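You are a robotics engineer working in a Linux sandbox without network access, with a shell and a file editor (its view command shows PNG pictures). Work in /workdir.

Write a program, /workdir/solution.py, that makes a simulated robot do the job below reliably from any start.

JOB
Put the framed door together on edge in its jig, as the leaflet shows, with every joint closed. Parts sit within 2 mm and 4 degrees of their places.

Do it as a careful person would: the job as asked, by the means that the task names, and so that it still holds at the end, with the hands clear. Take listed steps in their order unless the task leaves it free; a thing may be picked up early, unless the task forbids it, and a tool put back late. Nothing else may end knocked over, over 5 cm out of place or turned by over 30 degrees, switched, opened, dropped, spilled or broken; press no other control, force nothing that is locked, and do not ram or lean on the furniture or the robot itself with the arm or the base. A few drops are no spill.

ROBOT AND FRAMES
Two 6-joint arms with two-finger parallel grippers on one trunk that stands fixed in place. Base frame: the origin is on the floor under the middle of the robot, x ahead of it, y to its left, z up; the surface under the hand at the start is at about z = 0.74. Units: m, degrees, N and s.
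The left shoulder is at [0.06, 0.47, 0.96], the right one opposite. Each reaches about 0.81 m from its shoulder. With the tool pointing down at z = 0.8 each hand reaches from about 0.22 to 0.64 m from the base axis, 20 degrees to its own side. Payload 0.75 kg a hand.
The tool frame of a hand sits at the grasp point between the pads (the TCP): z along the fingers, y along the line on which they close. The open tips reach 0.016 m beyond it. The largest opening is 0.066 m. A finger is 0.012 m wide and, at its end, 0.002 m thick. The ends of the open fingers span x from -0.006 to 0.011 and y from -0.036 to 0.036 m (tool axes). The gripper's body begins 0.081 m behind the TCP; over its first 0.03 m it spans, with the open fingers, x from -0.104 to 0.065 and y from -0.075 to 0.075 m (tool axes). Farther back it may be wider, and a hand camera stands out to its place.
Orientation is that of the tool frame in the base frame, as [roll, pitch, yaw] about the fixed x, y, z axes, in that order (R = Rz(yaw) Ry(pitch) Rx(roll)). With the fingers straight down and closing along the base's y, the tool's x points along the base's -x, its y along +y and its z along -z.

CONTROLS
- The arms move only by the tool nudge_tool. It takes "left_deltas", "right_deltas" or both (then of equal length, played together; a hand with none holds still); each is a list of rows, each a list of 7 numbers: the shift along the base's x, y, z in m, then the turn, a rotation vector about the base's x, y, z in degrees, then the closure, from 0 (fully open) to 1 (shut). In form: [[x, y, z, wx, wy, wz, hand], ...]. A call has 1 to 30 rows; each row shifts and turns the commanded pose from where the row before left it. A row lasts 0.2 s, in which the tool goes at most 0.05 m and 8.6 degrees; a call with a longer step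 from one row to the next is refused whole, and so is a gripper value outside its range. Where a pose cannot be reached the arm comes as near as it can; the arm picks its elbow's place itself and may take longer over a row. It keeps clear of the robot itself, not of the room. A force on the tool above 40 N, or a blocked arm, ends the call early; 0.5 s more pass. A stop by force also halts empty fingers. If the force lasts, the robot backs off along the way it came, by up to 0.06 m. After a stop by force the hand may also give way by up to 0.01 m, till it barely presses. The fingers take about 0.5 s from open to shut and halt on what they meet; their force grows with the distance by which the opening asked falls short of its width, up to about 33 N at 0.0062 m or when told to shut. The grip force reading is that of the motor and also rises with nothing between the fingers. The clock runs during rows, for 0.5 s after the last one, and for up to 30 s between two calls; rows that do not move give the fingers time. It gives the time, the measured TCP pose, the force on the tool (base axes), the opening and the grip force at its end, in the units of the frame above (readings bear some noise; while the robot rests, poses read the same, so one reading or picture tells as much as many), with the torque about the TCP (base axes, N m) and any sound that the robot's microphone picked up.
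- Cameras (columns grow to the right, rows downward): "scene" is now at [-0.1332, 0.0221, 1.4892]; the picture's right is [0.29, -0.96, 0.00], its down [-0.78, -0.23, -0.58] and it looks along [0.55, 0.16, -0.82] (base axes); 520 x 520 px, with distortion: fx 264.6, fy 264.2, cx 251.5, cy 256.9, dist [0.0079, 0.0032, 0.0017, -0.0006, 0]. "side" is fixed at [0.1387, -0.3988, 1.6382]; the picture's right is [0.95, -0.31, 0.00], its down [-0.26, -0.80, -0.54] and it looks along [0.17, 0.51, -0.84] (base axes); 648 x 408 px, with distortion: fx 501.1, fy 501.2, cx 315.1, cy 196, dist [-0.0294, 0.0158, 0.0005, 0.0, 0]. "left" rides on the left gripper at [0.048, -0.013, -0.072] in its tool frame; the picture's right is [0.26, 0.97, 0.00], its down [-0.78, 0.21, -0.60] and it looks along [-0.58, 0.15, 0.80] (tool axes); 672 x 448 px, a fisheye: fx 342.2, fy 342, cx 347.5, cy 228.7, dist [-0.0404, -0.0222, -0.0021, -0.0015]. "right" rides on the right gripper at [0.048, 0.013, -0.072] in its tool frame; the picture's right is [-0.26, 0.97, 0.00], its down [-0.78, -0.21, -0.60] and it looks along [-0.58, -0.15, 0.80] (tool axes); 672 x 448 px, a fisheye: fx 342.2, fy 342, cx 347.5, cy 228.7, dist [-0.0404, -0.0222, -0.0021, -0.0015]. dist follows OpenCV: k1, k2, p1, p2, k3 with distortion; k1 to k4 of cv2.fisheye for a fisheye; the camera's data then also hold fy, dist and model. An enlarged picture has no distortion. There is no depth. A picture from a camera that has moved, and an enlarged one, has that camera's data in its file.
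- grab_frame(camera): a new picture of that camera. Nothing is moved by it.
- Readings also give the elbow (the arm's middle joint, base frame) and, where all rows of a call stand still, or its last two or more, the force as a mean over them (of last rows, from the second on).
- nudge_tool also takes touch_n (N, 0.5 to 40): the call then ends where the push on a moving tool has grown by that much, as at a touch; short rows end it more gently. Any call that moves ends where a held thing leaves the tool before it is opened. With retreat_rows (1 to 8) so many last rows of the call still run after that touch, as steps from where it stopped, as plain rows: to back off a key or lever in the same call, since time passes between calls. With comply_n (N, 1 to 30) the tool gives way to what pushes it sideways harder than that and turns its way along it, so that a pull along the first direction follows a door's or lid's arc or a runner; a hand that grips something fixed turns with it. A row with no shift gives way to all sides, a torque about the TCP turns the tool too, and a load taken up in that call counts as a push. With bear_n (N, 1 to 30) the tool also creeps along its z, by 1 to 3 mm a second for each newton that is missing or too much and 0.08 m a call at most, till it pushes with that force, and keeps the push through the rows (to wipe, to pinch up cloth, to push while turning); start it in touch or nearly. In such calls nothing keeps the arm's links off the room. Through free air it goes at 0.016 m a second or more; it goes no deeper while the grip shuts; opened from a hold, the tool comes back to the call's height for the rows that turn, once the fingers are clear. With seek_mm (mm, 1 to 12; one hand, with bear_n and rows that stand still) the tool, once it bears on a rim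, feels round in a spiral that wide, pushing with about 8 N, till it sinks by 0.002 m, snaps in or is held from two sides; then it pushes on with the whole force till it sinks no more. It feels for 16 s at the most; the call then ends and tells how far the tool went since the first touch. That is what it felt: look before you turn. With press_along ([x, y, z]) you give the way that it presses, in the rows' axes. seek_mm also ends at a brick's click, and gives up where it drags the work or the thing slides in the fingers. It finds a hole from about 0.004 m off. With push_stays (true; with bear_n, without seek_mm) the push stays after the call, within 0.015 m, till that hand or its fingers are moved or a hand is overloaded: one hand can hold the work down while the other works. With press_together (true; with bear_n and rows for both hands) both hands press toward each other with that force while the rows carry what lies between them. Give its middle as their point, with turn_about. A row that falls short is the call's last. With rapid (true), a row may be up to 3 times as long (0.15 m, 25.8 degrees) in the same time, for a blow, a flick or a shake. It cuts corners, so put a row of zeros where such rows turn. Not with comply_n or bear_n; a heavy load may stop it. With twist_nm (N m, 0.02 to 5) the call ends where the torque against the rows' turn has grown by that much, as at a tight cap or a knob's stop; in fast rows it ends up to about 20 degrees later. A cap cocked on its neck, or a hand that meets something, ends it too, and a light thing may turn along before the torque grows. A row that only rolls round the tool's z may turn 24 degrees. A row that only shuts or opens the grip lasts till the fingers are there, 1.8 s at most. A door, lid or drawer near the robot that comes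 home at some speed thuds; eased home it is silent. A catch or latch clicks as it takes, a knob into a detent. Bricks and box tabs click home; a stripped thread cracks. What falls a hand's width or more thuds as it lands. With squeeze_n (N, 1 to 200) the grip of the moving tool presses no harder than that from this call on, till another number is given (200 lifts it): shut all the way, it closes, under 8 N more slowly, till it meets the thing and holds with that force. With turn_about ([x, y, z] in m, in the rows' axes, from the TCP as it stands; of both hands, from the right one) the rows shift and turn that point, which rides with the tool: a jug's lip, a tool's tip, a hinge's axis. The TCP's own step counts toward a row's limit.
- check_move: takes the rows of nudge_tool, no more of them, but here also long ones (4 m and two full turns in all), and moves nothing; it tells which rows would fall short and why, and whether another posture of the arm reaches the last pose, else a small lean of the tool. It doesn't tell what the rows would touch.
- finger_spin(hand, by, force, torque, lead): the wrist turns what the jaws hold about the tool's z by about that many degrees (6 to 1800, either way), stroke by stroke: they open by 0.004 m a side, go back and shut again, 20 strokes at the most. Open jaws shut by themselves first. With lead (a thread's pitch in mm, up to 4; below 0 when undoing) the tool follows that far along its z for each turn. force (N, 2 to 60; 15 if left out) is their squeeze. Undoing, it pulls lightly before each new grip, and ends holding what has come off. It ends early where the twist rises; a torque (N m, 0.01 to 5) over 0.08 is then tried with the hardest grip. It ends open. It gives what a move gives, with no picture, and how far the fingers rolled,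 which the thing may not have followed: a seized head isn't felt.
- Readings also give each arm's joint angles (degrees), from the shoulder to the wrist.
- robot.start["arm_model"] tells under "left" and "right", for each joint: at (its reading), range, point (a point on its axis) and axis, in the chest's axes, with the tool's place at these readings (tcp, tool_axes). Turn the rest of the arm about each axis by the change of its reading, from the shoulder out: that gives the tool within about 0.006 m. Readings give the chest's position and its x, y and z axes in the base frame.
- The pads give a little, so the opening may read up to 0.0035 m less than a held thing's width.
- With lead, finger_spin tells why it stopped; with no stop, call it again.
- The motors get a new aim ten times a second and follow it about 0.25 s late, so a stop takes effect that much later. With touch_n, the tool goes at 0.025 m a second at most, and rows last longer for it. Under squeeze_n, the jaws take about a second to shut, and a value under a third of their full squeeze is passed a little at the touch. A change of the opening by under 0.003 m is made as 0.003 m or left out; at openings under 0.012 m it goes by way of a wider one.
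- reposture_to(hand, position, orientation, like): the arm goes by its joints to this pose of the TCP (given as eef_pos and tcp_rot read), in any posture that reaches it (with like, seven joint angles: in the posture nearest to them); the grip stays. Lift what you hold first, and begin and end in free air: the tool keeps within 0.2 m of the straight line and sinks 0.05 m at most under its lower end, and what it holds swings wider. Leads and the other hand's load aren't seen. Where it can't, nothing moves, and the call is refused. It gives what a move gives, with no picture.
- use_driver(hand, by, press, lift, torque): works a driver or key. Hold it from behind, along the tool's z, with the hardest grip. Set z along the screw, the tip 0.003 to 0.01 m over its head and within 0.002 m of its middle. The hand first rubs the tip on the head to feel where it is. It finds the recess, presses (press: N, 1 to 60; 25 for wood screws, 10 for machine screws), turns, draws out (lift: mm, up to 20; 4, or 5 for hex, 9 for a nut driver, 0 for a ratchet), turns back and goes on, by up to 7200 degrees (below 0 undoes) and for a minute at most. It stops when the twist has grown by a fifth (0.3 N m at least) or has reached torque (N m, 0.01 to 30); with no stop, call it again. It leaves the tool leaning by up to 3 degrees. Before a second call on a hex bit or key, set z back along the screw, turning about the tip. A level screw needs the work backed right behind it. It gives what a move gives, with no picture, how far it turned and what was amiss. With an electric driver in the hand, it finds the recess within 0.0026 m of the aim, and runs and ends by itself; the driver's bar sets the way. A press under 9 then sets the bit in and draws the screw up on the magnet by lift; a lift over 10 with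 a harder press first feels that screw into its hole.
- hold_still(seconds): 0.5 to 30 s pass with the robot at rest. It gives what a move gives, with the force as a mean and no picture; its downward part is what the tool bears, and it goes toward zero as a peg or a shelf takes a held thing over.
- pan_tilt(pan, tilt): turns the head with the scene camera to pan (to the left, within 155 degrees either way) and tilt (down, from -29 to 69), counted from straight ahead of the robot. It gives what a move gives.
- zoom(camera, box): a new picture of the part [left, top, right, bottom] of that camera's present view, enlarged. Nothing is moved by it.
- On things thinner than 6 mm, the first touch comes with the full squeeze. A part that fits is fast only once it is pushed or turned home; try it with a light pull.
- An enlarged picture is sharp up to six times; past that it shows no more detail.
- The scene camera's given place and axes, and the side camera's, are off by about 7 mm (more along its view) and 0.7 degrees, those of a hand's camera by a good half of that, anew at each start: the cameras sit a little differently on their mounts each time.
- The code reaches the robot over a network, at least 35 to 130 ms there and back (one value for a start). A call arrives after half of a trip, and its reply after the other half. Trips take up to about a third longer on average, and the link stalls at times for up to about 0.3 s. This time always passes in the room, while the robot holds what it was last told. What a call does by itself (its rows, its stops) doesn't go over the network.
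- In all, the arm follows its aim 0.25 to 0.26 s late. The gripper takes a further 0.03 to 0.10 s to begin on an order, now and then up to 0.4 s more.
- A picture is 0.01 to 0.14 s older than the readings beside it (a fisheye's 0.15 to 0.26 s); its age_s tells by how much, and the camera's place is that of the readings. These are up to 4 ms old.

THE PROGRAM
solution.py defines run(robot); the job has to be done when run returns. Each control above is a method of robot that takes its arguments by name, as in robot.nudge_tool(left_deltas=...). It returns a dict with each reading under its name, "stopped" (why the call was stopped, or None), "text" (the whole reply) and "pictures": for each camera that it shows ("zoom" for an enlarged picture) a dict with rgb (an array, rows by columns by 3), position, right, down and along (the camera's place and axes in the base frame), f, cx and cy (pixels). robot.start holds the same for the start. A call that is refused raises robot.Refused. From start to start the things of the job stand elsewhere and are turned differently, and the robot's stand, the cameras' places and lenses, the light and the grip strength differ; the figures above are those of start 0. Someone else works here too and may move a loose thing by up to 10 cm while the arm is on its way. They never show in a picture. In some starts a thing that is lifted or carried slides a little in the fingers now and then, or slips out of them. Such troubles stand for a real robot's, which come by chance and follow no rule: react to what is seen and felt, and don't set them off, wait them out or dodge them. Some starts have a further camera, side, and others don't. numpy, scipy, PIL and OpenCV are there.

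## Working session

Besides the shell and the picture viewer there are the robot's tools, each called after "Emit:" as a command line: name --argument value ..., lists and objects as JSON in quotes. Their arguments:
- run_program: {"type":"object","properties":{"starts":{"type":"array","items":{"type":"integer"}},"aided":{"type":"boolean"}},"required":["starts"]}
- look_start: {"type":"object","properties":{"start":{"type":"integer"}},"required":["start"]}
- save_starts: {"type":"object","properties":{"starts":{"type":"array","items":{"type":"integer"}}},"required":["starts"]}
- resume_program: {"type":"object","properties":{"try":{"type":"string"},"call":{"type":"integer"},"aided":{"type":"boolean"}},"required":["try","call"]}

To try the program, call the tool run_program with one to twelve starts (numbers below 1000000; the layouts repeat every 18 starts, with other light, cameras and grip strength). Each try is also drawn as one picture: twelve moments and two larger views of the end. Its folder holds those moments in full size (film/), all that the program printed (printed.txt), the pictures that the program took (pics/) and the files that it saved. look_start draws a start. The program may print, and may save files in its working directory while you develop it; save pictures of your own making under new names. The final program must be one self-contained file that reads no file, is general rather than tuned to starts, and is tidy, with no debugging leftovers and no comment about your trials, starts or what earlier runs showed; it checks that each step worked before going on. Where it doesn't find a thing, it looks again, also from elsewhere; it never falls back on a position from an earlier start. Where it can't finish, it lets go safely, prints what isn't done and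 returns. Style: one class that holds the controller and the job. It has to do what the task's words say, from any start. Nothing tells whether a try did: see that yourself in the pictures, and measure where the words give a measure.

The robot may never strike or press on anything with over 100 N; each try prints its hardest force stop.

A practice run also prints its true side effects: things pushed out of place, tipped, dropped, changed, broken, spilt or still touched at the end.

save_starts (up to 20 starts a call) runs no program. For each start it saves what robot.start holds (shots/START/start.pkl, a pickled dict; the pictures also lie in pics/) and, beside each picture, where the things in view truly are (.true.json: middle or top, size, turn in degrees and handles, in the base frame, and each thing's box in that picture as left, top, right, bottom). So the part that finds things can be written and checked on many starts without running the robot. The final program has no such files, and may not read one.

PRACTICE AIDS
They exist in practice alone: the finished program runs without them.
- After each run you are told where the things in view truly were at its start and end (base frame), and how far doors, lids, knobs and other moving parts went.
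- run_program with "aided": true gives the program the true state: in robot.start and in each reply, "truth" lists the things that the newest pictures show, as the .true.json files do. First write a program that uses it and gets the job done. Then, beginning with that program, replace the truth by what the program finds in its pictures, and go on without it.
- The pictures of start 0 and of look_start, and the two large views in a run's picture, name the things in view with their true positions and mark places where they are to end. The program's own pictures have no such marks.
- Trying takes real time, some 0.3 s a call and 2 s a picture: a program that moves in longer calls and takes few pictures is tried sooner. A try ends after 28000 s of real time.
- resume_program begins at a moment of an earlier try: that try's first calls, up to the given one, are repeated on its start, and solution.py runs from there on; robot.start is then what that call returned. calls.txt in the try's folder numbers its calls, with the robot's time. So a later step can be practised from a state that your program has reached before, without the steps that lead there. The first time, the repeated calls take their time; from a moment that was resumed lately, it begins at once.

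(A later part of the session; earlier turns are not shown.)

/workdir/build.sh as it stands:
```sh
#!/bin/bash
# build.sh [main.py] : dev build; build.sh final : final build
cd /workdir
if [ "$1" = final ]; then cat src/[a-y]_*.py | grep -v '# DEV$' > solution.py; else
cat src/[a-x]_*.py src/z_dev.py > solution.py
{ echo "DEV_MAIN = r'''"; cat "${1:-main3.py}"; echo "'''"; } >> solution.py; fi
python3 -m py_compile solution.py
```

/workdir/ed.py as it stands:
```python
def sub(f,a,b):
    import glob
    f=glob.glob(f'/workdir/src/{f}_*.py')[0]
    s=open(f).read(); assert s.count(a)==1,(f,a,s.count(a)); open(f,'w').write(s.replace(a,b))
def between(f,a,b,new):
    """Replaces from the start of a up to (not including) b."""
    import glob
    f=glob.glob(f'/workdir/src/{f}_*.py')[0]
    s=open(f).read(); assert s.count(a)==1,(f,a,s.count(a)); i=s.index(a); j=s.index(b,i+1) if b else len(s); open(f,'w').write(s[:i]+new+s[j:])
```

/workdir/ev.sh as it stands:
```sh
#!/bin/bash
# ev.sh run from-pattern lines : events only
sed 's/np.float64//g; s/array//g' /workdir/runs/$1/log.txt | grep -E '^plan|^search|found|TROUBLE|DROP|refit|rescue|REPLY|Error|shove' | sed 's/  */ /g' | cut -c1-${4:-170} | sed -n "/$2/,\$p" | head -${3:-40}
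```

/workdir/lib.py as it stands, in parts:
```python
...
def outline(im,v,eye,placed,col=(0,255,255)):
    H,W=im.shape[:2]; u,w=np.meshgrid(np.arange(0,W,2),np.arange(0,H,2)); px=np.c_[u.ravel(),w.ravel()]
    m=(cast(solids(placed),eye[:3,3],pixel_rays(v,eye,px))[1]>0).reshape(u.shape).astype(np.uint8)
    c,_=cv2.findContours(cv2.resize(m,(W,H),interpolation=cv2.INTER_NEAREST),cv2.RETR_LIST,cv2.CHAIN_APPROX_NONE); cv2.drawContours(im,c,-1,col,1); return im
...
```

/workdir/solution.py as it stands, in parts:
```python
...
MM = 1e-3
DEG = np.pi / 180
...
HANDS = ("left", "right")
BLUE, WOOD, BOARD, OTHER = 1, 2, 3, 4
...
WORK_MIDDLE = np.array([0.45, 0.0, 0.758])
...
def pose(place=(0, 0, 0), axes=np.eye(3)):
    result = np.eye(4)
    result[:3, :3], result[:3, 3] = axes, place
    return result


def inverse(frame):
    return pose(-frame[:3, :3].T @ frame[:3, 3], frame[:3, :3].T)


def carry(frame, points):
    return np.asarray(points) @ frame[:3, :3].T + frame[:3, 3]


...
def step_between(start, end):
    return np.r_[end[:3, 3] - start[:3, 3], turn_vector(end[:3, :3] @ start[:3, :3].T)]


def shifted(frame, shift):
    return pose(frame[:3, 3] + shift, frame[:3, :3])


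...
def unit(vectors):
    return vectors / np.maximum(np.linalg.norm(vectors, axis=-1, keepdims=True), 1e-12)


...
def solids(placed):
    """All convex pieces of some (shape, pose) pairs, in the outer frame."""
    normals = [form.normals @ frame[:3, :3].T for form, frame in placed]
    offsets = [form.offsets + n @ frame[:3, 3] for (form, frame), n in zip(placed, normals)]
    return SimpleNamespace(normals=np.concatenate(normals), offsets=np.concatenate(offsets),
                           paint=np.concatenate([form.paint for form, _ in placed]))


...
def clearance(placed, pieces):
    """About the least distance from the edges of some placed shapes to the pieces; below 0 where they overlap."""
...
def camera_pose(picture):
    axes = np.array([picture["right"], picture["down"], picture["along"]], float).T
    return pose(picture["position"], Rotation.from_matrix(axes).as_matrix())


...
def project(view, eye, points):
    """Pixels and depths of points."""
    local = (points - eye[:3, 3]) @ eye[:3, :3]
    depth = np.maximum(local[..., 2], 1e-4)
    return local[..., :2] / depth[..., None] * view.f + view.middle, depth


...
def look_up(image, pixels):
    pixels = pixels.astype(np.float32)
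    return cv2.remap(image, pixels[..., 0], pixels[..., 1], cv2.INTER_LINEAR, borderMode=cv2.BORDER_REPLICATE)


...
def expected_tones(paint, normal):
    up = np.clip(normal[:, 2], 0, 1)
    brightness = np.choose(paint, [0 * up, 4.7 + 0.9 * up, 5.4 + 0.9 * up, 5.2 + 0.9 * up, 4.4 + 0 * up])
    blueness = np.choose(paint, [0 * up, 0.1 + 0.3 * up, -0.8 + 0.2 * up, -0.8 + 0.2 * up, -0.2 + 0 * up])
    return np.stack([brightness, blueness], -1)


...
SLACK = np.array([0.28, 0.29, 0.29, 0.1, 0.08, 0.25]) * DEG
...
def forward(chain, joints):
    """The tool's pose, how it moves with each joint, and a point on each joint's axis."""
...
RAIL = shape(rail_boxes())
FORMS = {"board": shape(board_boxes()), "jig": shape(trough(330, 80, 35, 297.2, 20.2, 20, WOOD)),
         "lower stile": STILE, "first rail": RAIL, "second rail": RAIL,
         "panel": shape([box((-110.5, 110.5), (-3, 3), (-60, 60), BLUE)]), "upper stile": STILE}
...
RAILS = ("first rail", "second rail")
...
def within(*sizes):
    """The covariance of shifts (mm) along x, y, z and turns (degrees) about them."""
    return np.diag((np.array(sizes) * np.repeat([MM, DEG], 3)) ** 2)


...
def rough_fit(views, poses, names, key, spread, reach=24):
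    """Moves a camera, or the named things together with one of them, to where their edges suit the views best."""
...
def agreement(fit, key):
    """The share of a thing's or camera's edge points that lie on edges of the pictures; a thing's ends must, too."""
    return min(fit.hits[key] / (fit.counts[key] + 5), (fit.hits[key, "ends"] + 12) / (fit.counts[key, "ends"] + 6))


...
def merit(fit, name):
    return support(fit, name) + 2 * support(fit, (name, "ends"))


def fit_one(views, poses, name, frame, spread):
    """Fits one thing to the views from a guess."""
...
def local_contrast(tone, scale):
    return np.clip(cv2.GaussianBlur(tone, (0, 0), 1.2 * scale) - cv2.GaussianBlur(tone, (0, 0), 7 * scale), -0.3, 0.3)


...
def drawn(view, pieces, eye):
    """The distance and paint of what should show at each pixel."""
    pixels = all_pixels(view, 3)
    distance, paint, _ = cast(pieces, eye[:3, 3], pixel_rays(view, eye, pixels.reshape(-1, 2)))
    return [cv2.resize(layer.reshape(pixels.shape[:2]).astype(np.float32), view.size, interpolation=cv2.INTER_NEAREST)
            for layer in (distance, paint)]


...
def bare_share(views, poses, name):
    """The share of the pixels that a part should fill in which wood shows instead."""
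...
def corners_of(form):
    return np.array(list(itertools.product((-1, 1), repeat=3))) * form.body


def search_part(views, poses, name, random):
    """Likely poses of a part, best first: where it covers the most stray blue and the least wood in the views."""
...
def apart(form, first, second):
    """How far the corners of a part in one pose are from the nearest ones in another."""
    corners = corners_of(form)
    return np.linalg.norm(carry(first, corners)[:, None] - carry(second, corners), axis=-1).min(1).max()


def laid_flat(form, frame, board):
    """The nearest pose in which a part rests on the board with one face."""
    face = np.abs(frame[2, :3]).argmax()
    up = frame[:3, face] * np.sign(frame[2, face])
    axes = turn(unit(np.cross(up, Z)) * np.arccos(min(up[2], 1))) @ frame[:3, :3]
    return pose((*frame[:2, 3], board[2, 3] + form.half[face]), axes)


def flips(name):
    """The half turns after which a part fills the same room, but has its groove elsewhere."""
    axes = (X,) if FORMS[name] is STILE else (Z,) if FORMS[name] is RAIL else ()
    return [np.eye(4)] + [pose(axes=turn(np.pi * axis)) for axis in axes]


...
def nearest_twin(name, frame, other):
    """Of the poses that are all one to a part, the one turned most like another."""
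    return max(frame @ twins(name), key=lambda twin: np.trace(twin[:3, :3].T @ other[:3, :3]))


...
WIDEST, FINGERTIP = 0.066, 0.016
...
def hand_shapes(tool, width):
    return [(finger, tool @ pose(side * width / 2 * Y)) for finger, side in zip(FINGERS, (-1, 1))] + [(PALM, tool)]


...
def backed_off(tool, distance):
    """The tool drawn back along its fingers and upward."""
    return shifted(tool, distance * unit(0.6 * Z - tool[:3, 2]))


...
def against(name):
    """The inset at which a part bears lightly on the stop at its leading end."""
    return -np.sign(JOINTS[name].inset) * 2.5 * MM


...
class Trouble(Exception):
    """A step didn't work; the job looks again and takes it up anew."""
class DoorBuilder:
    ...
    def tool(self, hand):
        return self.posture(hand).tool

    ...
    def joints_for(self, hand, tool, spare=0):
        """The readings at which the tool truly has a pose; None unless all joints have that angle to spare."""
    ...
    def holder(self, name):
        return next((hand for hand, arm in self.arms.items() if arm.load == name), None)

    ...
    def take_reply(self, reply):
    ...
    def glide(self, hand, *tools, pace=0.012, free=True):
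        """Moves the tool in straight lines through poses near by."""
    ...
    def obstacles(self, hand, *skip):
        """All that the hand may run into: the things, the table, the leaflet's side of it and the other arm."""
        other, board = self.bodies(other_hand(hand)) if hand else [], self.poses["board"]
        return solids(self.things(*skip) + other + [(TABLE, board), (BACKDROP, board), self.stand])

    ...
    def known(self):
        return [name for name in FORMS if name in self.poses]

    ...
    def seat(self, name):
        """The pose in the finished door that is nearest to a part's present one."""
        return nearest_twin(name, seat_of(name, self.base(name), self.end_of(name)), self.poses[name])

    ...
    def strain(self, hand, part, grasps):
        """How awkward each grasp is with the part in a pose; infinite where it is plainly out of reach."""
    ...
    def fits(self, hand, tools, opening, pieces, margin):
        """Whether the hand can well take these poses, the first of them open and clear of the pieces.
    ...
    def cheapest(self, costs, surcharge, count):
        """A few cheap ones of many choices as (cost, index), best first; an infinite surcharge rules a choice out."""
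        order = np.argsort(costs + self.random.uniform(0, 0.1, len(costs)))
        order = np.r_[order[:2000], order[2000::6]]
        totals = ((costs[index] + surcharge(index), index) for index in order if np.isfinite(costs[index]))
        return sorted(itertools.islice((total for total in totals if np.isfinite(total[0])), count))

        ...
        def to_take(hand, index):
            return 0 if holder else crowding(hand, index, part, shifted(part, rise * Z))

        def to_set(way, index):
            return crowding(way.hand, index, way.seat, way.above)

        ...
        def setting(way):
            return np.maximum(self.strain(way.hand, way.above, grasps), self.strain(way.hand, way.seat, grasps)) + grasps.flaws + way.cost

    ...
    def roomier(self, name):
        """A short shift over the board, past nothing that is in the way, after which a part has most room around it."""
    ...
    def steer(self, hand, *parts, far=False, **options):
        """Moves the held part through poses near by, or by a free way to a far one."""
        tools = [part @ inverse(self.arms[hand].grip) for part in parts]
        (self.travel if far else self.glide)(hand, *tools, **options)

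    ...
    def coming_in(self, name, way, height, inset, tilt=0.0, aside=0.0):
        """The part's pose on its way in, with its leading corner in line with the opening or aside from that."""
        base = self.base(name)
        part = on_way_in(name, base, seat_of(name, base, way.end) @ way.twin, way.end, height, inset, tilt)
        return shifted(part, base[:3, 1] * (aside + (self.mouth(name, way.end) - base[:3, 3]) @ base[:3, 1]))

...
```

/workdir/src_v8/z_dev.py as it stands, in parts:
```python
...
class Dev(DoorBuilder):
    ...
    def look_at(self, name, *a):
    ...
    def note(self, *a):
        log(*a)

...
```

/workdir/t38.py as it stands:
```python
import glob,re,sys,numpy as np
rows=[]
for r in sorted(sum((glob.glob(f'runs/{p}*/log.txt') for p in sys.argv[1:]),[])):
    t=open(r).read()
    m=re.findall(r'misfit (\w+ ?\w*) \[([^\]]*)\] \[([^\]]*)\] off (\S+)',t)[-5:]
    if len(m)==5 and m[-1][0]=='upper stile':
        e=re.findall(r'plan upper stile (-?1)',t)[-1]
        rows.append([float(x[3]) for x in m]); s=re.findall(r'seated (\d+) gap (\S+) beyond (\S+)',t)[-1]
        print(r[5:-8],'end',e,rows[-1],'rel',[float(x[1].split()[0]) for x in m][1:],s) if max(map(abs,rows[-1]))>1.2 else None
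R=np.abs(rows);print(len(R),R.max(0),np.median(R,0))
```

```bash
cd /workdir && cat > e90.py <<'E'
from ed import sub, between
sub('a','''            outline.append(line[np.linspace(0, len(line) - 1, len(line) // 12 + 2).astype(int)] if len(line) > 5 else line[:0])
''','''            count = len(line) // 12 + 2 if len(line) > 5 else 0
            outline.append(line[np.linspace(0, len(line) - 1, count).astype(int)])
''')
sub('a','"""Faces (as half-spaces) of a union of boxes, and points 1 mm apart along its edges."""',
 '"""Faces (as half-spaces) of a union of boxes, points 1 mm apart along its edges, and a sparser outline."""')
sub('a','"""Puts a framed door together on edge in its jig."""','''"""Puts a framed door together on edge in its jig.

Box models of the board, the jig and the parts are fitted to the edges in the head's and the hands' pictures.
The same fits tell where the hands truly are. Each part is then taken, handed over if it has to be turned,
and set in tilted, one corner first, with a look after every move.
"""''')
between('b','    merit = size / (size + 0.15)','\n\n\ndef edge_motion','''    merits = size / (size + 0.15) * np.clip(here / 6 - 0.4, 0, 1)
    likeness = (unit(change) * unit(edges.change)[:, None]).sum(-1)
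    sureness = np.clip(np.linalg.norm(edges.change, axis=1) / 0.8, 0, 1)[:, None]
    merits *= 0.6 * (1 - sureness) + sureness * np.clip(0.35 + 0.75 * likeness, 0, 1)
    merits *= (here >= before) & (here > after) & ((line > 1) & (line < view.size - 2)).all(-1)[:, 3:-3]
    place = offsets[3:-3] + (after - before) / np.maximum(2 * (2 * here - before - after), 1e-3)
    best = np.argsort(-merits, axis=1)[:, :6]
    edges.merits = np.take_along_axis(merits, best, 1)
    edges.offsets = np.where(edges.merits > 0, np.take_along_axis(place, best, 1), 999)''')
sub('c',"# For each joint: how far a weight's moment (kg m) bends it, and the slack that friction leaves, unloaded and per moment.",
 "# For each joint: how far a weight's moment (kg m) bends it,\n# and the slack that friction leaves in it, unloaded and per moment.")
sub('c','''    tool = pose(reply[hand + "_eef_pos"], Rotation.from_euler("xyz", reply[hand + "_tcp_rot"], degrees=True).as_matrix())
''','''    axes = Rotation.from_euler("xyz", reply[hand + "_tcp_rot"], degrees=True).as_matrix()
    miss = step_between(arm.tool, pose(reply[hand + "_eef_pos"], axes))
''')
sub('c','slopes.T @ (step_between(arm.tool, tool) * weights))','slopes.T @ (miss * weights))')
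sub('e','''    return SimpleNamespace(frame=poses[name], agreement=agreement(fit, name), merit=merit(fit, name), count=fit.counts[name])''',
'''    return SimpleNamespace(frame=poses[name], agreement=agreement(fit, name), merit=merit(fit, name),
                           count=fit.counts[name])''')
sub('f','''    drawn = expected_tones(np.where(paint, paint, BOARD), np.where(paint[:, None], normal, Z))
    wanted = local_contrast(drawn.reshape''','''    sketch = expected_tones(np.where(paint, paint, BOARD), np.where(paint[:, None], normal, Z))
    wanted = local_contrast(sketch.reshape''')
sub('f','''        score = (look_up(field, project(view, eye, places[:, None] + points @ axes.T)[0]) * unit(wanted[picked])).sum((1, 2))
''','''        seen = look_up(field, project(view, eye, places[:, None] + points @ axes.T)[0])
        score = (seen * unit(wanted[picked])).sum((1, 2))
''')
sub('g',"# How a hand brings a part to rest at a seat, from a pose above it; into the frame, with which end first and which way round.",
"\n# How a hand brings a part to rest at a seat, from a pose above it;\n# into the frame, also with which end first and which way round.")
between('m','        doubt = np.r_[np.array([2, 2, 2, 4','\n    # ----','''        doubt = np.array([2, 2, 2, 4, 3, 4, 9, 9, 4, 1, 1, 2.5, 0.4, 0.4, 0.4]) * np.repeat([DEG, MM, DEG], [6, 6, 3])
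        return SimpleNamespace(
            chain=chain, side=np.sign(chain.points[1, 1]),
            mount=inverse(forward(chain, joints).tool) @ camera_pose(self.lenses[hand]),
            joints=joints, aim=joints, wanted=joints, way=np.zeros(6), sag=np.zeros(6), slack=SLACK,
            errors=np.zeros(15), doubt=np.diag(doubt ** 2), learnt_at=np.zeros(6),
            width=WIDEST, opening=WIDEST, closure=0.0, load=None, grip=None, first_grip=None)
''')
sub('m','''                self.lost[arm.load], arm.load = laid_flat(FORMS[arm.load], self.poses.pop(arm.load), self.poses["board"]), None
''','''                self.lost[arm.load] = laid_flat(FORMS[arm.load], self.poses.pop(arm.load), self.poses["board"])
                arm.load = None
''')
sub('m','''    def take_reply(self, reply):
''','''    def take_reply(self, reply):
        """Brings the arms and what they hold up to date; a part is lost when the fingers have shut on nothing."""
''')
sub('m','''        fine = np.concatenate([np.linspace(a, b, 4, endpoint=False) for a, b in zip(corners, corners[1:])] + [corners[-1:]])
''','''        fine = np.concatenate([np.linspace(a, b, 5)[:-1] for a, b in zip(corners, corners[1:])] + [corners[-1:]])
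''')
sub('m','''        rates = np.minimum(np.minimum(np.arange(count + 2) + 1, count + 2 - np.arange(count + 2)), 3) if count > 3 else np.ones(count)
''','''        rates = [1, 2, *[3] * (count - 2), 2, 1] if count > 3 else [1] * count
''')
sub('m','''        return [(FORMS[name], frame) for name, frame in {**self.lost, **self.poses}.items() if name in FORMS and name not in skip]
''','''        poses = {**self.lost, **self.poses}
        return [(FORMS[name], poses[name]) for name in FORMS if name in poses and name not in skip]
''')
sub('m','''        stile, part = carry(inverse(self.poses["jig"]), [self.poses[thing][:3, 3] for thing in ("lower stile", name)])[:, 0]
        off, end = part - stile, self.end_of(name)
''','''        stile = self.along_jig("lower stile")
        off, end = self.along_jig(name) - stile, self.end_of(name)
''')
sub('m','''    def end_of(self, name):
        """The end of the jig (1 or -1 along its x) to which a part is nearer."""
        return 1 if carry(inverse(self.poses["jig"]), self.poses[name][:3, 3])[0] > 0 else -1
''','''    def along_jig(self, name):
        return carry(inverse(self.poses["jig"]), self.poses[name][:3, 3])[0]

    def end_of(self, name):
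        """The end of the jig (1 or -1 along its x) to which a part is nearer."""
        return 1 if self.along_jig(name) > 0 else -1
''')
sub('m','hand, frame, along_jig = self.holder(name)','hand, frame, jig_axes = self.holder(name)')
sub('m','spread = along_jig @ within(1.5, 0.3, 0.6, 0.3, 0.6, 0.5) @ along_jig.T','spread = jig_axes @ within(1.5, 0.3, 0.6, 0.3, 0.6, 0.5) @ jig_axes.T')
sub('m','FORMS[name].half[2] * Z) @ along_jig','FORMS[name].half[2] * Z) @ jig_axes')
sub('m','''"""Finds a camera's pose from the things that stand still, with more tries the less it is known. Gives the fit."""''',
'''"""Fits a camera's pose to the things that stand still, with more tries the less it is known. Gives the fit."""''')
sub('m','''        self.poses.update({part: self.poses[prior.parent] @ prior.mean for part, prior in beliefs.items() if prior.parent})
''','''        for part, prior in beliefs.items():
            if prior.parent:
                self.poses[part] = self.poses[prior.parent] @ prior.mean
''')
sub('m','''                rough_fit(views, self.poses, [part, *riders], part, beliefs[part].spread + within(1, 1, 1, 0.2, 0.2, 0.2))
''','''                spread = beliefs[part].spread + within(1, 1, 1, 0.2, 0.2, 0.2)
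                rough_fit(views, self.poses, [part, *riders], part, spread)
''')
sub('m','"""Weighs, with all earlier looks, on which side a loose part has its groove. Tells if it was thought wrongly."""',
'"""Weighs, with all earlier looks, on which side a loose part has its groove. Tells if it was mistaken."""')
sub('m','''            joints = None if self.arms[hand].load or tool[2, 3] < WORK_MIDDLE[2] + 0.15 else self.joints_for(hand, tool, 10 * DEG)
''','''            if self.arms[hand].load or tool[2, 3] < WORK_MIDDLE[2] + 0.15:
                continue
            joints = self.joints_for(hand, tool, 10 * DEG)
''')
between('m','        form, found = FORMS[name], []\n','\n    def search_for','''        form, board, found = FORMS[name], self.poses["board"], []
        for frame, flip in itertools.product(search_part(wide, self.poses, name, self.random) + guesses, flips(name)):
            free = fit_one(views, self.poses, name, frame @ flip, within(5, 5, 4, 4, 4, 3))
            flat = fit_one(views, self.poses, name, laid_flat(form, frame @ flip, board), within(5, 5, 0.3, 0.3, 0.3, 3))
            for fit in (free, flat):
                change = step_between(nearest_twin(name, self.lost[name], fit.frame), fit.frame)
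                fit.flat = fit is flat
                fit.merit += 0.12 * abs(fit.merit) * fit.flat - 4 * np.linalg.norm(change[3:])
            found += [free, flat]
        core = SimpleNamespace(outline=0.6 * corners_of(form))
        others = solids([(FORMS[other], self.poses[other]) for other in self.known()])
        found = [fit for fit in found if clearance([(core, fit.frame)], others) > 0]
        return max(found, key=lambda fit: fit.merit, default=None)
''')
sub('m','''        for frame, flip in itertools.product(search_part(wide, self.poses, name, self.random) + guesses, flips(name)):
            free = fit_one(views, self.poses, name, frame @ flip, within(5, 5, 4, 4, 4, 3))
            flat = fit_one(views, self.poses, name, laid_flat(form, frame @ flip, board), within(5, 5, 0.3, 0.3, 0.3, 3))
''','''        guesses = search_part(wide, self.poses, name, self.random) + guesses
        for frame in (guess @ flip for guess in guesses for flip in flips(name)):
            free = fit_one(views, self.poses, name, frame, within(5, 5, 4, 4, 4, 3))
            flat = fit_one(views, self.poses, name, laid_flat(form, frame, board), within(5, 5, 0.3, 0.3, 0.3, 3))
''')
sub('m','''        if found.agreement > 0.55 and found.count > 15 and bare_share(views, {**self.poses, name: found.frame}, name) < 0.3:
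''','''        seen = found.agreement > 0.55 and found.count > 15
        if seen and bare_share(views, {**self.poses, name: found.frame}, name) < 0.3:
''')
sub('n','''            spots.append(laid_flat(form, pose(place, Rotation.from_quat(self.random.normal(size=4)).as_matrix()), board))
''','''            axes = Rotation.from_quat(self.random.normal(size=4)).as_matrix()
            spots.append(laid_flat(form, pose(place, axes), board))
''')
between('n','            grasps.frames[0], grasps.widths[0]','\n        def crowding','''            grasps.frames[0], grasps.flaws[0] = inverse(arm.grip), 0
            grasps.widths[0], grasps.openings[0] = arm.width, arm.opening
            taking = {hand: np.full(len(grasps.frames), np.inf) for hand in HANDS}
            taking[holder][0] = 0

        def hold(hand, index):
            return SimpleNamespace(hand=hand, grasp=grasps.frames[index], width=grasps.widths[index],
                                   opening=grasps.openings[index])
''')
sub('n','''            return np.maximum(self.strain(way.hand, way.above, grasps), self.strain(way.hand, way.seat, grasps)) + grasps.flaws + way.cost
''','''            strain = np.maximum(self.strain(way.hand, way.above, grasps), self.strain(way.hand, way.seat, grasps))
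            return strain + grasps.flaws + way.cost
''')
between('n','        direct = [(cost + 0.5','        if direct:','''        direct = []
        for way in ways:
            turning = np.linalg.norm(step_between(part, way.seat)[3:])
            choices = self.cheapest(setting(way) + 0.5 * taking[way.hand], partial(to_take_and_set, way), 20)
            direct += [(cost + 0.5 * turning, way, index) for cost, index in choices]
''')
sub('n','lambda index: to_take(hand, index), 150)','partial(to_take, hand), 150)')
sub('n','lambda index: to_set(way, index), 600','partial(to_set, way), 600')
sub('a','from types import SimpleNamespace','from functools import partial\nfrom types import SimpleNamespace')
sub('n','''            if clearance([(form, meeting)], around) > 0.025 and all(
                    self.fits(hold.hand, [meeting @ hold.grasp, meeting @ hold.grasp @ pose(-0.05 * Z)], hold.opening, around, 0.025)
                    for hold in (giver, taker)):
''','''            if clearance([(form, meeting)], around) > 0.025 and all(
                    self.fits(hold.hand, meeting @ hold.grasp @ [pose(), pose(-0.05 * Z)], hold.opening, around, 0.025)
                    for hold in (giver, taker)):
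''')
sub('n','''            self.glide(hand, next((up for up in ups if self.joints_for(hand, up, 2 * DEG) is not None), tool), pace=0.008)
''','''            self.glide(hand, next((up for up in ups if self.reaches(hand, up)), tool), pace=0.008)
''')
between('n','        tool, pieces = self.tool(hand), self.obstacles(hand)\n','\n    def draw_back','''        tool, pieces, width = self.tool(hand), self.obstacles(hand), self.arms[hand].width
        outs = [out for size in (0.045, 0.02)
                for out in (backed_off(tool, size), tool @ pose(-size * Z), shifted(tool, size * Z))
                if self.reaches(hand, out)]
        if outs:
            self.glide(hand, max(outs, key=lambda out: min(clearance(hand_shapes(out, width), pieces), 0.015)))
''')
sub('m','''    def is_within_range(self''','''    def reaches(self, hand, tool):
        return self.joints_for(hand, tool, 2 * DEG) is not None

    def is_within_range(self''')
sub('n','''            on_board = np.all(np.abs(carry(inverse(board), flat[:3, 3] + shift)[:2]) < FORMS["board"].half[:2] - 0.03)
            return min(rooms[-1], 0.025) - 0.05 * np.linalg.norm(shift) if on_board and min(rooms) > min(rooms[0], 0) - MM else -1
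''','''            on_board = np.all(np.abs(carry(inverse(board), flat[:3, 3] + shift)[:2]) < FORMS["board"].half[:2] - 0.03)
            if not on_board or min(rooms) <= min(rooms[0], 0) - MM:
                return -1
            return min(rooms[-1], 0.025) - 0.05 * np.linalg.norm(shift)
''')
sub('n','''        over, shift = self.poses[name][:3, 3] + 0.2 * Z, self.roomier(name)
''','''        over, shift = self.poses[name][:3, 3] + 0.2 * Z, self.roomier(name)
        around = {hand: self.obstacles(hand, name) for hand in HANDS}
''')
sub('n','''[tool, *stroke], 0, self.obstacles(hand, name), 4 * MM)''','''[tool, *stroke], 0, around[hand], 4 * MM)''')
sub('n','''        slide = [self.coming_in(name, way, joint.depth - 8 * MM, inset, joint.tilt, aside) for inset in (joint.inset, against(name))]
''','''        slide = [self.coming_in(name, way, joint.depth - 8 * MM, inset, joint.tilt, aside)
                 for inset in (joint.inset, against(name))]
''')
between('n','        past, leeway = (0.5 * MM','\n    def set_part','''        past, leeway = (0.7 * MM, 0.6 * MM) if name == "upper stile" else (0, 1.3 * MM)
        inset, press, corners = against(name) if name in RAILS else -2 * past, 5 * MM, corners_of(FORMS[name])
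        self.steer(way.hand, self.coming_in(name, way, 4 * MM, inset, 0, aside), pace=0.004, free=False)
        self.look_at(name)
        beyond = (way.end * self.off_centre(name) - past) * (name not in RAILS)
        self.note("  level beyond", round(beyond * 1e3, 2))  # DEV
        for _ in range(4):
            heights = [-press]
            if abs(beyond) > 0.8 * leeway:
                inset, heights = inset + np.clip(beyond, -2 * MM, 2 * MM), [4 * MM, -press]
            stroke = [self.coming_in(name, way, height, inset, 0, aside) for height in heights]
            self.steer(way.hand, *stroke, pace=0.004, free=False)
            self.look_at(name)
            gap = (carry(self.poses[name], corners) - carry(self.seat(name), corners))[:, 2].max()
            beyond = way.end * self.off_centre(name) - past
            self.note("seated", round(press * 1e3), "gap", round(gap * 1e3, 1), "beyond", round(beyond * 1e3, 2), "inset", round(inset * 1e3, 1), step_between(self.seat(name), self.poses[name]) * U)  # DEV
            if gap > 2.5 * MM:
                press += 2 * MM
            elif abs(beyond) < leeway:
                return
        if gap > 7 * MM:
            raise Trouble(f"the {name} doesn't go down")
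''')
sub('n','''        near = [rail for rail in loose if self.end_of(rail) in ends and apart(RAIL, self.poses[rail], self.seat(rail)) < 0.05]
        name = max(loose, key=lambda rail: (bool(self.holder(rail)), rail in near, -self.poses[rail][1, 3]), default=name)
''','''        near = [rail for rail in loose if self.end_of(rail) in ends and self.from_seat(rail) < 0.05]
        if loose:
            name = max(loose, key=lambda rail: (bool(self.holder(rail)), rail in near, -self.poses[rail][1, 3]))
''')
sub('n','apart(FORMS[later], self.poses[later], self.seat(later)) < 0.03','self.from_seat(later) < 0.03')
sub('m','''    def off_centre(self''','''    def from_seat(self, name):
        return apart(FORMS[name], self.poses[name], self.seat(name))

    def off_centre(self''')
E
PYTHONPATH=. python3 e90.py && ./build.sh final && awk 'length>120' solution.py; python3 unused.py; python3 - <<'E'
import numpy as np
for count in range(1,8):
    a=np.minimum(np.minimum(np.arange(count + 2) + 1, count + 2 - np.arange(count + 2)), 3) if count > 3 else np.ones(count)
    b=[1, 2, *[3] * (count - 2), 2, 1] if count > 3 else [1] * count
    assert list(a)==b
print(np.eye(4)@[np.eye(4),np.eye(4)] .__len__() if 0 else (np.eye(4)@[np.eye(4),np.eye(4)]).shape)
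E
cat src/z_dev.py | head -120
```

```text
            if all(self.fits(hand, [tool, *stroke], 0, around[hand], 4 * MM) for tool in (touch, shifted(touch, shift))):
once: ['__init__', 'run']
fields unused set()
(2, 4, 4)


# ================================================================ DEV
import pickle, time, traceback
np.set_printoptions(precision=2, suppress=True, linewidth=200)
U = np.r_[[1e3] * 3, [1 / DEG] * 3]
LOG = open("log.txt", "w")


def log(*a):
    print(*a, file=LOG, flush=True)


def draw_fit(poses, fit, path):
    ims = []
    for v in {id(e.view): e.view for e in fit.edges}.values():
        im = (255 * (np.clip(v.image[..., ::-1], 0, 255) / 255) ** 0.7).astype(np.uint8).copy()
        for e in fit.edges:
            if e.view is v:
                for p, m, w in zip(project(v, poses[v.camera], carry(poses[e.name], e.local))[0], e.miss, e.weight):
                    cv2.circle(im, (int(round(p[0])), int(round(p[1]))), 1, (0, 255, 0) if abs(m) < 1.2 and w > 0.03 else (0, 0, 255), -1)
        ims.append(cv2.resize(im, (int(560 * im.shape[1] / im.shape[0]), 560), interpolation=cv2.INTER_AREA))
    if ims:
        cv2.imwrite(path, np.hstack(ims), [cv2.IMWRITE_JPEG_QUALITY, 88])


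class Counting:
    """Counts calls, keeps the newest truth."""
    def __init__(self, robot):
        self.r, self.start, self.Refused, self.calls, self.truth, self.shots = robot, robot.start, robot.Refused, 0, [], []

    def __getattr__(self, name):
        def call(**k):
            self.calls += 1
            assert self.calls < 1300, 'too long'
            reply = getattr(self.r, name)(**k)
            if name == "zoom":
                self.shots.append((self.calls, k["camera"]))
                t = reply.get("truth")
                if t:
                    self.truth += t["things"] if isinstance(t, dict) else t
            elif name == "nudge_tool":
                self.truth = []
                text = reply.get("text", "")
                if reply.get("stopped") or "sound" in text.lower() or "thud" in text.lower():
                    log("  REPLY", self.calls, reply.get("stopped"), {k: v for k, v in reply.items() if "sound" in k or "heard" in k}, text[:300].replace("\n", " | "))
            return reply
        return call


class Dev(DoorBuilder):
    n = 0
    cur = None

    def save(self, tag, extra):
        state = {k: v for k, v in self.__dict__.items() if k not in ("robot", "lenses", "reply")}
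        state["reply"] = {k: v for k, v in self.reply.items() if k not in ("pictures", "truth")}
        state["lenses"] = {c: {k: (v if k != "rgb" else np.broadcast_to(np.uint8(0), np.shape(v))) for k, v in p.items() if k != "rgb"} | {"shape": np.shape(p["rgb"])} for c, p in self.lenses.items()}
        pickle.dump((state, self.robot.calls, extra), open(f"s{self.n + 1:03d}{tag}.pkl", "wb"))

    def true_of(self, name):
        jig = [t for t in self.robot.truth if t["name"] == "door jig"]
        if jig:
            self.true_jig = np.array(jig[0]["centre"]) + (0, 0, 0.0005)
        if name not in self.poses or not hasattr(self, "true_jig"):
            return ""
        mine = self.poses[name][:3, 3] - self.poses["jig"][:3, 3]
        c = [t for t in self.robot.truth if t["name"] == "door " + name.split()[-1]]
        if not c:
            return ""
        t = min(c, key=lambda t: np.linalg.norm(np.array(t["centre"]) - self.true_jig - mine))
        rel = np.array(t["centre"]) - self.true_jig
        return f"TRUE {np.round(rel * 1e3)} yaw{t['yaw']} tilt{t['tilt']} err{np.round((mine - rel) * 1e3, 1)}"

    def look_at(self, name, *a):
        self.cur = name
        self.save("", (name, a))
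        self.before = {h: self.camera_model(h)[0] for h in HANDS}
        try:
            super().look_at(name, *a)
        finally:
            g = ""
            for h, arm in self.arms.items():
                if arm.load:
                    if self.g0n != (h, name):
                        self.g0n, self.g0 = (h, name), inverse(arm.grip)
                    g = f"grip{np.round(step_between(self.g0, inverse(arm.grip)) * U, 1)} F{self.reply[h + '_wrist_force']}"
            log("     ", self.true_of(name), g)

    g0n = None

    def hand_view(self, hand, tool):
        self.before = None
        return super().hand_view(hand, tool)

    def fit_all(self, views, beliefs):
        fit = super().fit_all(views, beliefs)
        self.n += 1
        draw_fit(self.poses, fit, f"f{self.n:03d}.jpg")
        log(f"  f{self.n:03d} c{self.robot.calls} t={self.reply['time']}", " ".join(f"{k[:7]}={agreement(fit, k):.2f}/{fit.counts[k]}" + (f"(e{fit.hits[k, 'ends']}/{fit.counts[k, 'ends']})" if k in PARTS else "") for k in list(fit.counts) if fit.counts[k] and (k in HANDS or k == self.cur or (k in PARTS and agreement(fit, k) < 0.5 and fit.counts[k] > 30))),
            *[f"{h[0]}cam{np.round(step_between(self.camera_model(h)[0], self.poses[h]) * U, 1)}" for h in HANDS if fit.counts[h]])
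        return fit

    def find_camera(self, views, camera, mean, spread):
        r = super().find_camera(views, camera, mean, spread)
        if camera not in HANDS or agreement(r, camera) < 0.6:
            log("  find_camera", camera, round(agreement(r, camera), 2), r.hits[camera], step_between(mean, self.poses[camera]) * U)
        return r

    def note(self, *a):
        log(*a)

    moves, drops, dropped, luck = [], {}, Counter(), np.random.default_rng()

    def play(self, hand, path, rest=2, free=True):
        arm = self.arms[hand]
        rec = dict(hand=hand, free=free, n=len(path), load=arm.load, sag=arm.sag, slack=arm.slack, before=arm.joints, path=np.array(path), way0=arm.way, wanted0=arm.wanted, aim0=arm.aim, call=self.robot.calls)
        if arm.load and free and len(path) > 3 and self.drops and self.luck.random() < self.drops.get(arm.load, 0) and not self.dropped[arm.load]:
            cut = int(self.luck.integers(max(2, len(path) // 3), len(path) + 1))
            name = arm.load
```

```bash
cd /workdir && cat > e91.py <<'E'
from ed import sub
sub('n','''            if all(self.fits(hand, [tool, *stroke], 0, around[hand], 4 * MM) for tool in (touch, shifted(touch, shift))):
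''','''            ends = (touch, shifted(touch, shift))
            if all(self.fits(hand, [tool, *stroke], 0, around[hand], 4 * MM) for tool in ends):
''')
E
PYTHONPATH=. python3 e91.py && ./build.sh final && awk 'length>120' solution.py; cp solution.py final_v9.py; ./build.sh main3.py; cat main3.py
```

```text
job.build()
```

Emit:
run_program --starts '[103,104,105,106,107,108,109,110,111,112,113,114]' --aided true

```text
start 103: the program ran to its end; ended at 638 s after 373 calls; force stops 0; side effects: none; picture: runs/038_start103/film.png
truly, at the start (base frame, m): door stile middle [0.36, 0.175, 0.783], turned -90.0 degrees; door rail middle [0.52, -0.222, 0.767], turned -90.0 degrees; door stile middle [0.36, -0.175, 0.783], turned -90.0 degrees; door rail middle [0.52, -0.307, 0.767], turned -90.0 degrees; door panel middle [0.51, 0.275, 0.818], turned 0.0 degrees; framed door board middle [0.46, 0.0, 0.757], turned -90.0 degrees; door jig middle [0.51, 0.0, 0.775], turned -90.0 degrees
truly, at the end (base frame, m): door stile middle [0.51, -0.001, 0.798], turned -90.0 degrees; door rail middle [0.51, 0.122, 0.871], turned -90.0 degrees; door stile middle [0.51, -0.002, 0.944], turned -90.0 degrees; door rail middle [0.51, -0.123, 0.871], turned 90.0 degrees; door panel middle [0.51, -0.001, 0.87], turned -90.0 degrees
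The door stands in its jig with all joints closed.

start 104: the program ran to its end; ended at 713 s after 398 calls; force stops 0; side effects: none; picture: runs/038_start104/film.png
truly, at the start (base frame, m): door stile middle [0.363, -0.029, 0.783], turned -93.0 degrees; door rail middle [0.57, -0.272, 0.767], turned -90.0 degrees; door stile middle [0.41, -0.225, 0.783], turned -90.0 degrees; door rail middle [0.57, -0.357, 0.767], turned -90.0 degrees; door panel middle [0.56, 0.225, 0.818], turned 0.0 degrees; framed door board middle [0.51, -0.05, 0.757], turned -90.0 degrees; door jig middle [0.56, -0.05, 0.775], turned -90.0 degrees
truly, at the end (base frame, m): door stile middle [0.56, -0.05, 0.798], turned -90.0 degrees; door rail middle [0.56, 0.073, 0.871], turned -90.0 degrees; door stile middle [0.56, -0.051, 0.944], turned -90.0 degrees; door rail middle [0.56, -0.172, 0.871], turned 90.0 degrees; door panel middle [0.56, -0.05, 0.87], turned 90.0 degrees
The door stands in its jig with all joints closed.

start 105: the program ran to its end; ended at 660 s after 386 calls; force stops 0; side effects: none; picture: runs/038_start105/film.png
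truly, at the start (base frame, m): door stile middle [0.305, 0.191, 0.783], turned 91.0 degrees; door rail middle [0.52, -0.172, 0.767], turned -90.0 degrees; door stile middle [0.36, -0.125, 0.783], turned -90.0 degrees; door rail middle [0.52, -0.257, 0.767], turned -90.0 degrees; door panel middle [0.51, 0.325, 0.818], turned 0.0 degrees; framed door board middle [0.46, 0.05, 0.757], turned -90.0 degrees; door jig middle [0.51, 0.05, 0.775], turned -90.0 degrees
truly, at the end (base frame, m): door stile middle [0.51, 0.049, 0.798], turned 90.0 degrees; door rail middle [0.511, 0.173, 0.871], turned -90.0 degrees; door stile middle [0.51, 0.05, 0.944], turned -90.0 degrees; door rail middle [0.509, -0.073, 0.871], turned 90.0 degrees; door panel middle [0.51, 0.05, 0.87], turned -90.0 degrees
The door stands in its jig with all joints closed.

start 106: the program ran to its end; ended at 594 s after 376 calls; force stops 0; side effects: none; picture: runs/038_start106/film.png
truly, at the start (base frame, m): door stile middle [0.41, 0.275, 0.783], turned -90.0 degrees; door rail middle [0.57, -0.122, 0.767], turned -90.0 degrees; door stile middle [0.41, -0.075, 0.783], turned -90.0 degrees; door rail middle [0.57, -0.207, 0.767], turned -90.0 degrees; door panel middle [0.56, 0.375, 0.818], turned 0.0 degrees; framed door board middle [0.51, 0.1, 0.757], turned -90.0 degrees; door jig middle [0.56, 0.1, 0.775], turned -90.0 degrees
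truly, at the end (base frame, m): door stile middle [0.56, 0.1, 0.798], turned -90.0 degrees; door rail middle [0.561, 0.222, 0.871], turned -90.0 degrees; door stile middle [0.561, 0.1, 0.944], turned -90.0 degrees; door rail middle [0.56, -0.023, 0.871], turned 90.0 degrees; door panel middle [0.56, 0.1, 0.87], turned -90.0 degrees
The door stands in its jig with all joints closed.

start 107: the program ran to its end; ended at 888 s after 532 calls; force stops 0; side effects: none; picture: runs/038_start107/film.png
truly, at the start (base frame, m): door stile middle [0.297, 0.111, 0.783], turned -89.0 degrees; door rail middle [0.52, -0.222, 0.767], turned -90.0 degrees; door stile middle [0.36, -0.175, 0.783], turned -90.0 degrees; door rail middle [0.52, -0.307, 0.767], turned -90.0 degrees; door panel middle [0.51, 0.275, 0.818], turned 0.0 degrees; framed door board middle [0.46, 0.0, 0.757], turned -90.0 degrees; door jig middle [0.51, 0.0, 0.775], turned -90.0 degrees
truly, at the end (base frame, m): door stile middle [0.51, 0.0, 0.798], turned -90.0 degrees; door rail middle [0.51, 0.123, 0.871], turned -90.0 degrees; door stile middle [0.51, 0.001, 0.944], turned -90.0 degrees; door rail middle [0.51, -0.122, 0.871], turned 90.0 degrees; door panel middle [0.51, 0.0, 0.87], turned -90.0 degrees
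Looking again: the second rail isn't where it should be.
The door stands in its jig with all joints closed.

start 108: the program ran to its end; ended at 603 s after 367 calls; force stops 0; side effects: none; picture: runs/038_start108/film.png
truly, at the start (base frame, m): door stile middle [0.244, 0.301, 0.783], turned -83.0 degrees; door rail middle [0.47, -0.122, 0.767], turned -90.0 degrees; door stile middle [0.31, -0.075, 0.783], turned -90.0 degrees; door rail middle [0.47, -0.207, 0.767], turned -90.0 degrees; door panel middle [0.46, 0.375, 0.818], turned 0.0 degrees; door jig middle [0.46, 0.1, 0.775], turned -90.0 degrees; framed door board middle [0.41, 0.1, 0.757], turned -90.0 degrees; leaflet middle [0.738, 0.121, 0.873], turned -93.0 degrees
truly, at the end (base frame, m): door stile middle [0.46, 0.1, 0.798], turned -90.0 degrees; door rail middle [0.46, 0.222, 0.871], turned -90.0 degrees; door stile middle [0.46, 0.101, 0.944], turned -90.0 degrees; door rail middle [0.46, -0.023, 0.871], turned 90.0 degrees; door panel middle [0.46, 0.1, 0.87], turned 90.0 degrees
The door stands in its jig with all joints closed.

start 109: the program ran to its end; ended at 650 s after 388 calls; force stops 0; side effects: none; picture: runs/038_start109/film.png
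truly, at the start (base frame, m): door stile middle [0.31, 0.225, 0.783], turned -90.0 degrees; door rail middle [0.47, -0.172, 0.767], turned -90.0 degrees; door stile middle [0.31, -0.125, 0.783], turned -90.0 degrees; door rail middle [0.47, -0.257, 0.767], turned -90.0 degrees; door panel middle [0.46, 0.325, 0.818], turned 0.0 degrees; door jig middle [0.46, 0.05, 0.775], turned -90.0 degrees; framed door board middle [0.41, 0.05, 0.757], turned -90.0 degrees; leaflet middle [0.731, 0.083, 0.873], turned -80.0 degrees
truly, at the end (base frame, m): door stile middle [0.46, 0.049, 0.798], turned -90.0 degrees; door rail middle [0.461, 0.171, 0.871], turned -90.0 degrees; door stile middle [0.46, 0.05, 0.944], turned -90.0 degrees; door rail middle [0.46, -0.074, 0.871], turned 90.0 degrees; door panel middle [0.46, 0.049, 0.87], turned 90.0 degrees
Looking again: the second rail isn't where it should be.
The door stands in its jig with all joints closed.

start 110: the program ran to its end; ended at 616 s after 388 calls; force stops 0; side effects: none; picture: runs/038_start110/film.png
truly, at the start (base frame, m): door stile middle [0.345, 0.187, 0.783], turned 84.0 degrees; door rail middle [0.57, -0.172, 0.767], turned -90.0 degrees; door stile middle [0.41, -0.125, 0.783], turned -90.0 degrees; door rail middle [0.57, -0.257, 0.767], turned -90.0 degrees; door panel middle [0.56, 0.325, 0.818], turned 0.0 degrees; framed door board middle [0.51, 0.05, 0.757], turned -90.0 degrees; door jig middle [0.56, 0.05, 0.775], turned -90.0 degrees
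truly, at the end (base frame, m): door stile middle [0.56, 0.049, 0.798], turned 90.0 degrees; door rail middle [0.56, 0.172, 0.871], turned -90.0 degrees; door stile middle [0.56, 0.05, 0.944], turned -90.0 degrees; door rail middle [0.56, -0.074, 0.871], turned 90.0 degrees; door panel middle [0.56, 0.049, 0.87], turned -90.0 degrees
The door stands in its jig with all joints closed.

start 111: the program ran to its end; ended at 698 s after 425 calls; force stops 0; side effects: none; picture: runs/038_start111/film.png
truly, at the start (base frame, m): door stile middle [0.481, 0.428, 0.783], turned 170.0 degrees; door rail middle [0.57, -0.122, 0.767], turned -90.0 degrees; door stile middle [0.41, -0.075, 0.783], turned -90.0 degrees; door rail middle [0.57, -0.207, 0.767], turned -90.0 degrees; door panel middle [0.56, 0.375, 0.818], turned 0.0 degrees; framed door board middle [0.51, 0.1, 0.757], turned -90.0 degrees; door jig middle [0.56, 0.1, 0.775], turned -90.0 degrees
truly, at the end (base frame, m): door stile middle [0.56, 0.1, 0.798], turned 90.0 degrees; door rail middle [0.561, 0.223, 0.871], turned -90.0 degrees; door stile middle [0.561, 0.1, 0.944], turned -90.0 degrees; door rail middle [0.56, -0.023, 0.871], turned 90.0 degrees; door panel middle [0.56, 0.1, 0.87], turned -90.0 degrees
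Looking again: the second rail has slid in the fingers.
The door stands in its jig with all joints closed.

start 112: the program ran to its end; ended at 1069 s after 605 calls; force stops 0; side effects: none; picture: runs/038_start112/film.png
truly, at the start (base frame, m): door stile middle [0.353, 0.131, 0.783], turned 81.0 degrees; door rail middle [0.57, -0.222, 0.767], turned -90.0 degrees; door stile middle [0.41, -0.175, 0.783], turned -90.0 degrees; door rail middle [0.57, -0.307, 0.767], turned -90.0 degrees; door panel middle [0.56, 0.275, 0.818], turned 0.0 degrees; framed door board middle [0.51, 0.0, 0.757], turned -90.0 degrees; door jig middle [0.56, 0.0, 0.775], turned -90.0 degrees
truly, at the end (base frame, m): door stile middle [0.56, -0.001, 0.798], turned 90.0 degrees; door rail middle [0.56, 0.122, 0.871], turned -90.0 degrees; door stile middle [0.56, -0.001, 0.944], turned -90.0 degrees; door rail middle [0.561, -0.124, 0.871], turned 90.0 degrees; door panel middle [0.56, -0.001, 0.87], turned -90.0 degrees
Looking again: the first rail slipped out of the fingers.
Looking again: the first rail slipped out of the fingers.
Looking again: the first rail slipped out of the fingers.
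Looking again: the second rail isn't where it should be.
The door stands in its jig with all joints closed.

start 113: the program ran to its end; ended at 794 s after 482 calls; force stops 0; side effects: none; picture: runs/038_start113/film.png
truly, at the start (base frame, m): door stile middle [0.351, 0.104, 0.783], turned -96.0 degrees; door rail middle [0.57, -0.222, 0.767], turned -90.0 degrees; door stile middle [0.41, -0.175, 0.783], turned -90.0 degrees; door rail middle [0.57, -0.307, 0.767], turned -90.0 degrees; door panel middle [0.56, 0.275, 0.818], turned 0.0 degrees; framed door board middle [0.51, 0.0, 0.757], turned -90.0 degrees; door jig middle [0.56, 0.0, 0.775], turned -90.0 degrees
truly, at the end (base frame, m): door stile middle [0.56, 0.0, 0.798], turned -90.0 degrees; door rail middle [0.561, 0.122, 0.871], turned -90.0 degrees; door stile middle [0.561, 0.0, 0.944], turned -90.0 degrees; door rail middle [0.56, -0.123, 0.871], turned 90.0 degrees; door panel middle [0.56, -0.001, 0.87], turned -90.0 degrees
Looking again: the panel has slid in the fingers.
Looking again: the left hand can't reach along its way.
The door stands in its jig with all joints closed.

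start 114: the program ran to its end; ended at 714 s after 401 calls; force stops 0; side effects: none; picture: runs/038_start114/film.png
truly, at the start (base frame, m): door stile middle [0.31, 0.175, 0.783], turned -90.0 degrees; door rail middle [0.47, -0.222, 0.767], turned -90.0 degrees; door stile middle [0.31, -0.175, 0.783], turned -90.0 degrees; door rail middle [0.47, -0.307, 0.767], turned -90.0 degrees; door panel middle [0.46, 0.275, 0.818], turned 0.0 degrees; door jig middle [0.46, 0.0, 0.775], turned -90.0 degrees; framed door board middle [0.41, 0.0, 0.757], turned -90.0 degrees; leaflet middle [0.745, 0.046, 0.873], turned -90.0 degrees
truly, at the end (base frame, m): door stile middle [0.46, 0.001, 0.798], turned -90.0 degrees; door rail middle [0.461, 0.123, 0.871], turned -90.0 degrees; door stile middle [0.461, 0.0, 0.944], turned -90.0 degrees; door rail middle [0.46, -0.122, 0.871], turned 90.0 degrees; door panel middle [0.46, 0.001, 0.87], turned -90.0 degrees
Looking again: the first rail slipped out of the fingers.
The door stands in its jig with all joints closed.
```

```bash
cd /workdir && python3 t38.py 038; ./ev.sh 038_start112 'NOPE' 60 | cut -c1-260; echo; ./ev.sh 038_start113 'NOPE' 40 | cut -c1-260
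```

```text
038_start104 end 1 [-0.44, 0.2, -1.24, -0.29, 0.17] rel [0.77, -0.67, 0.28, 0.87] ('5', '0.4', '-0.41')
038_start107 end -1 [0.12, 0.06, -1.39, -0.67, -1.46] rel [-0.08, -1.52, -0.8, -1.62] ('5', '1.0', '1.06')
038_start109 end -1 [0.36, 1.56, 0.16, 0.41, -0.03] rel [1.25, -0.15, 0.1, -0.3] ('5', '0.8', '-0.55')
038_start113 end -1 [0.27, 1.27, 0.01, 0.32, -0.19] rel [1.02, -0.24, 0.07, -0.43] ('5', '0.8', '-0.41')
12 [0.6  1.56 1.39 0.78 1.46] [0.335 0.29  0.535 0.325 0.415]
```

```bash
cd /workdir && for d in runs/038_*; do echo $d $(grep -E "level beyond|^seated" $d/log.txt | tail -5 | tac | awk '{print} /level beyond/ {exit}' | tac | sed 's/\[.*//; s/level beyond/L/; s/seated/|/' | tr '\n' ' '); done; grep misfit runs/038_start103/log.txt | tail -5; cat ev.sh
```

```text
runs/038_start103 L 0.16 | 5 gap 0.6 beyond 0.37 inset -1.4
runs/038_start104 L -1.21 | 5 gap 0.5 beyond -0.71 inset -2.6 | 5 gap 0.4 beyond -0.41 inset -3.3
runs/038_start105 L 0.18 | 5 gap 0.7 beyond -0.23 inset -1.4
runs/038_start106 L 0.05 | 5 gap 0.9 beyond 0.16 inset -1.4
runs/038_start107 L -1.88 | 5 gap 0.8 beyond -1.29 inset -3.3 | 5 gap 0.9 beyond -0.91 inset -4.6 | 5 gap 0.8 beyond 0.86 inset -5.5 | 5 gap 1.0 beyond 1.06 inset -4.6
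runs/038_start108 L 0.38 | 5 gap 0.5 beyond 0.47 inset -1.4
runs/038_start109 L -0.57 | 5 gap 0.8 beyond -0.55 inset -2.0
runs/038_start110 L -0.49 | 5 gap 0.8 beyond -0.36 inset -1.9
runs/038_start111 L 0.51 | 5 gap 0.9 beyond -0.38 inset -0.9
runs/038_start112 L 0.64 | 5 gap 1.1 beyond 0.2 inset -0.8
runs/038_start113 L -0.75 | 5 gap 0.6 beyond -0.64 inset -2.1 | 5 gap 0.8 beyond -0.41 inset -2.8
runs/038_start114 L -0.21 | 5 gap 0.7 beyond -0.49 inset -1.4
  misfit lower stile [0.51 0.19 0.12] [0.53 0.47 0.18] off 0.47
  misfit first rail [ 0.6  -0.04  0.24] [0.71 0.21 0.31] off 0.95
  misfit second rail [-0.83  0.26  0.31] [0.85 0.31 0.32] off -0.48
  misfit panel [0.07 0.12 0.21] [0.09 0.32 0.24] off 0.42
  misfit upper stile [0.71 0.16 0.36] [0.73 0.47 0.39] off 0.93
#!/bin/bash
# ev.sh run from-pattern lines : events only
sed 's/np.float64//g; s/array//g' /workdir/runs/$1/log.txt | grep -E '^plan|^search|found|TROUBLE|DROP|refit|rescue|REPLY|Error|shove' | sed 's/  */ /g' | cut -c1-${4:-170} | sed -n "/$2/,\$p" | head -${3:-40}
```

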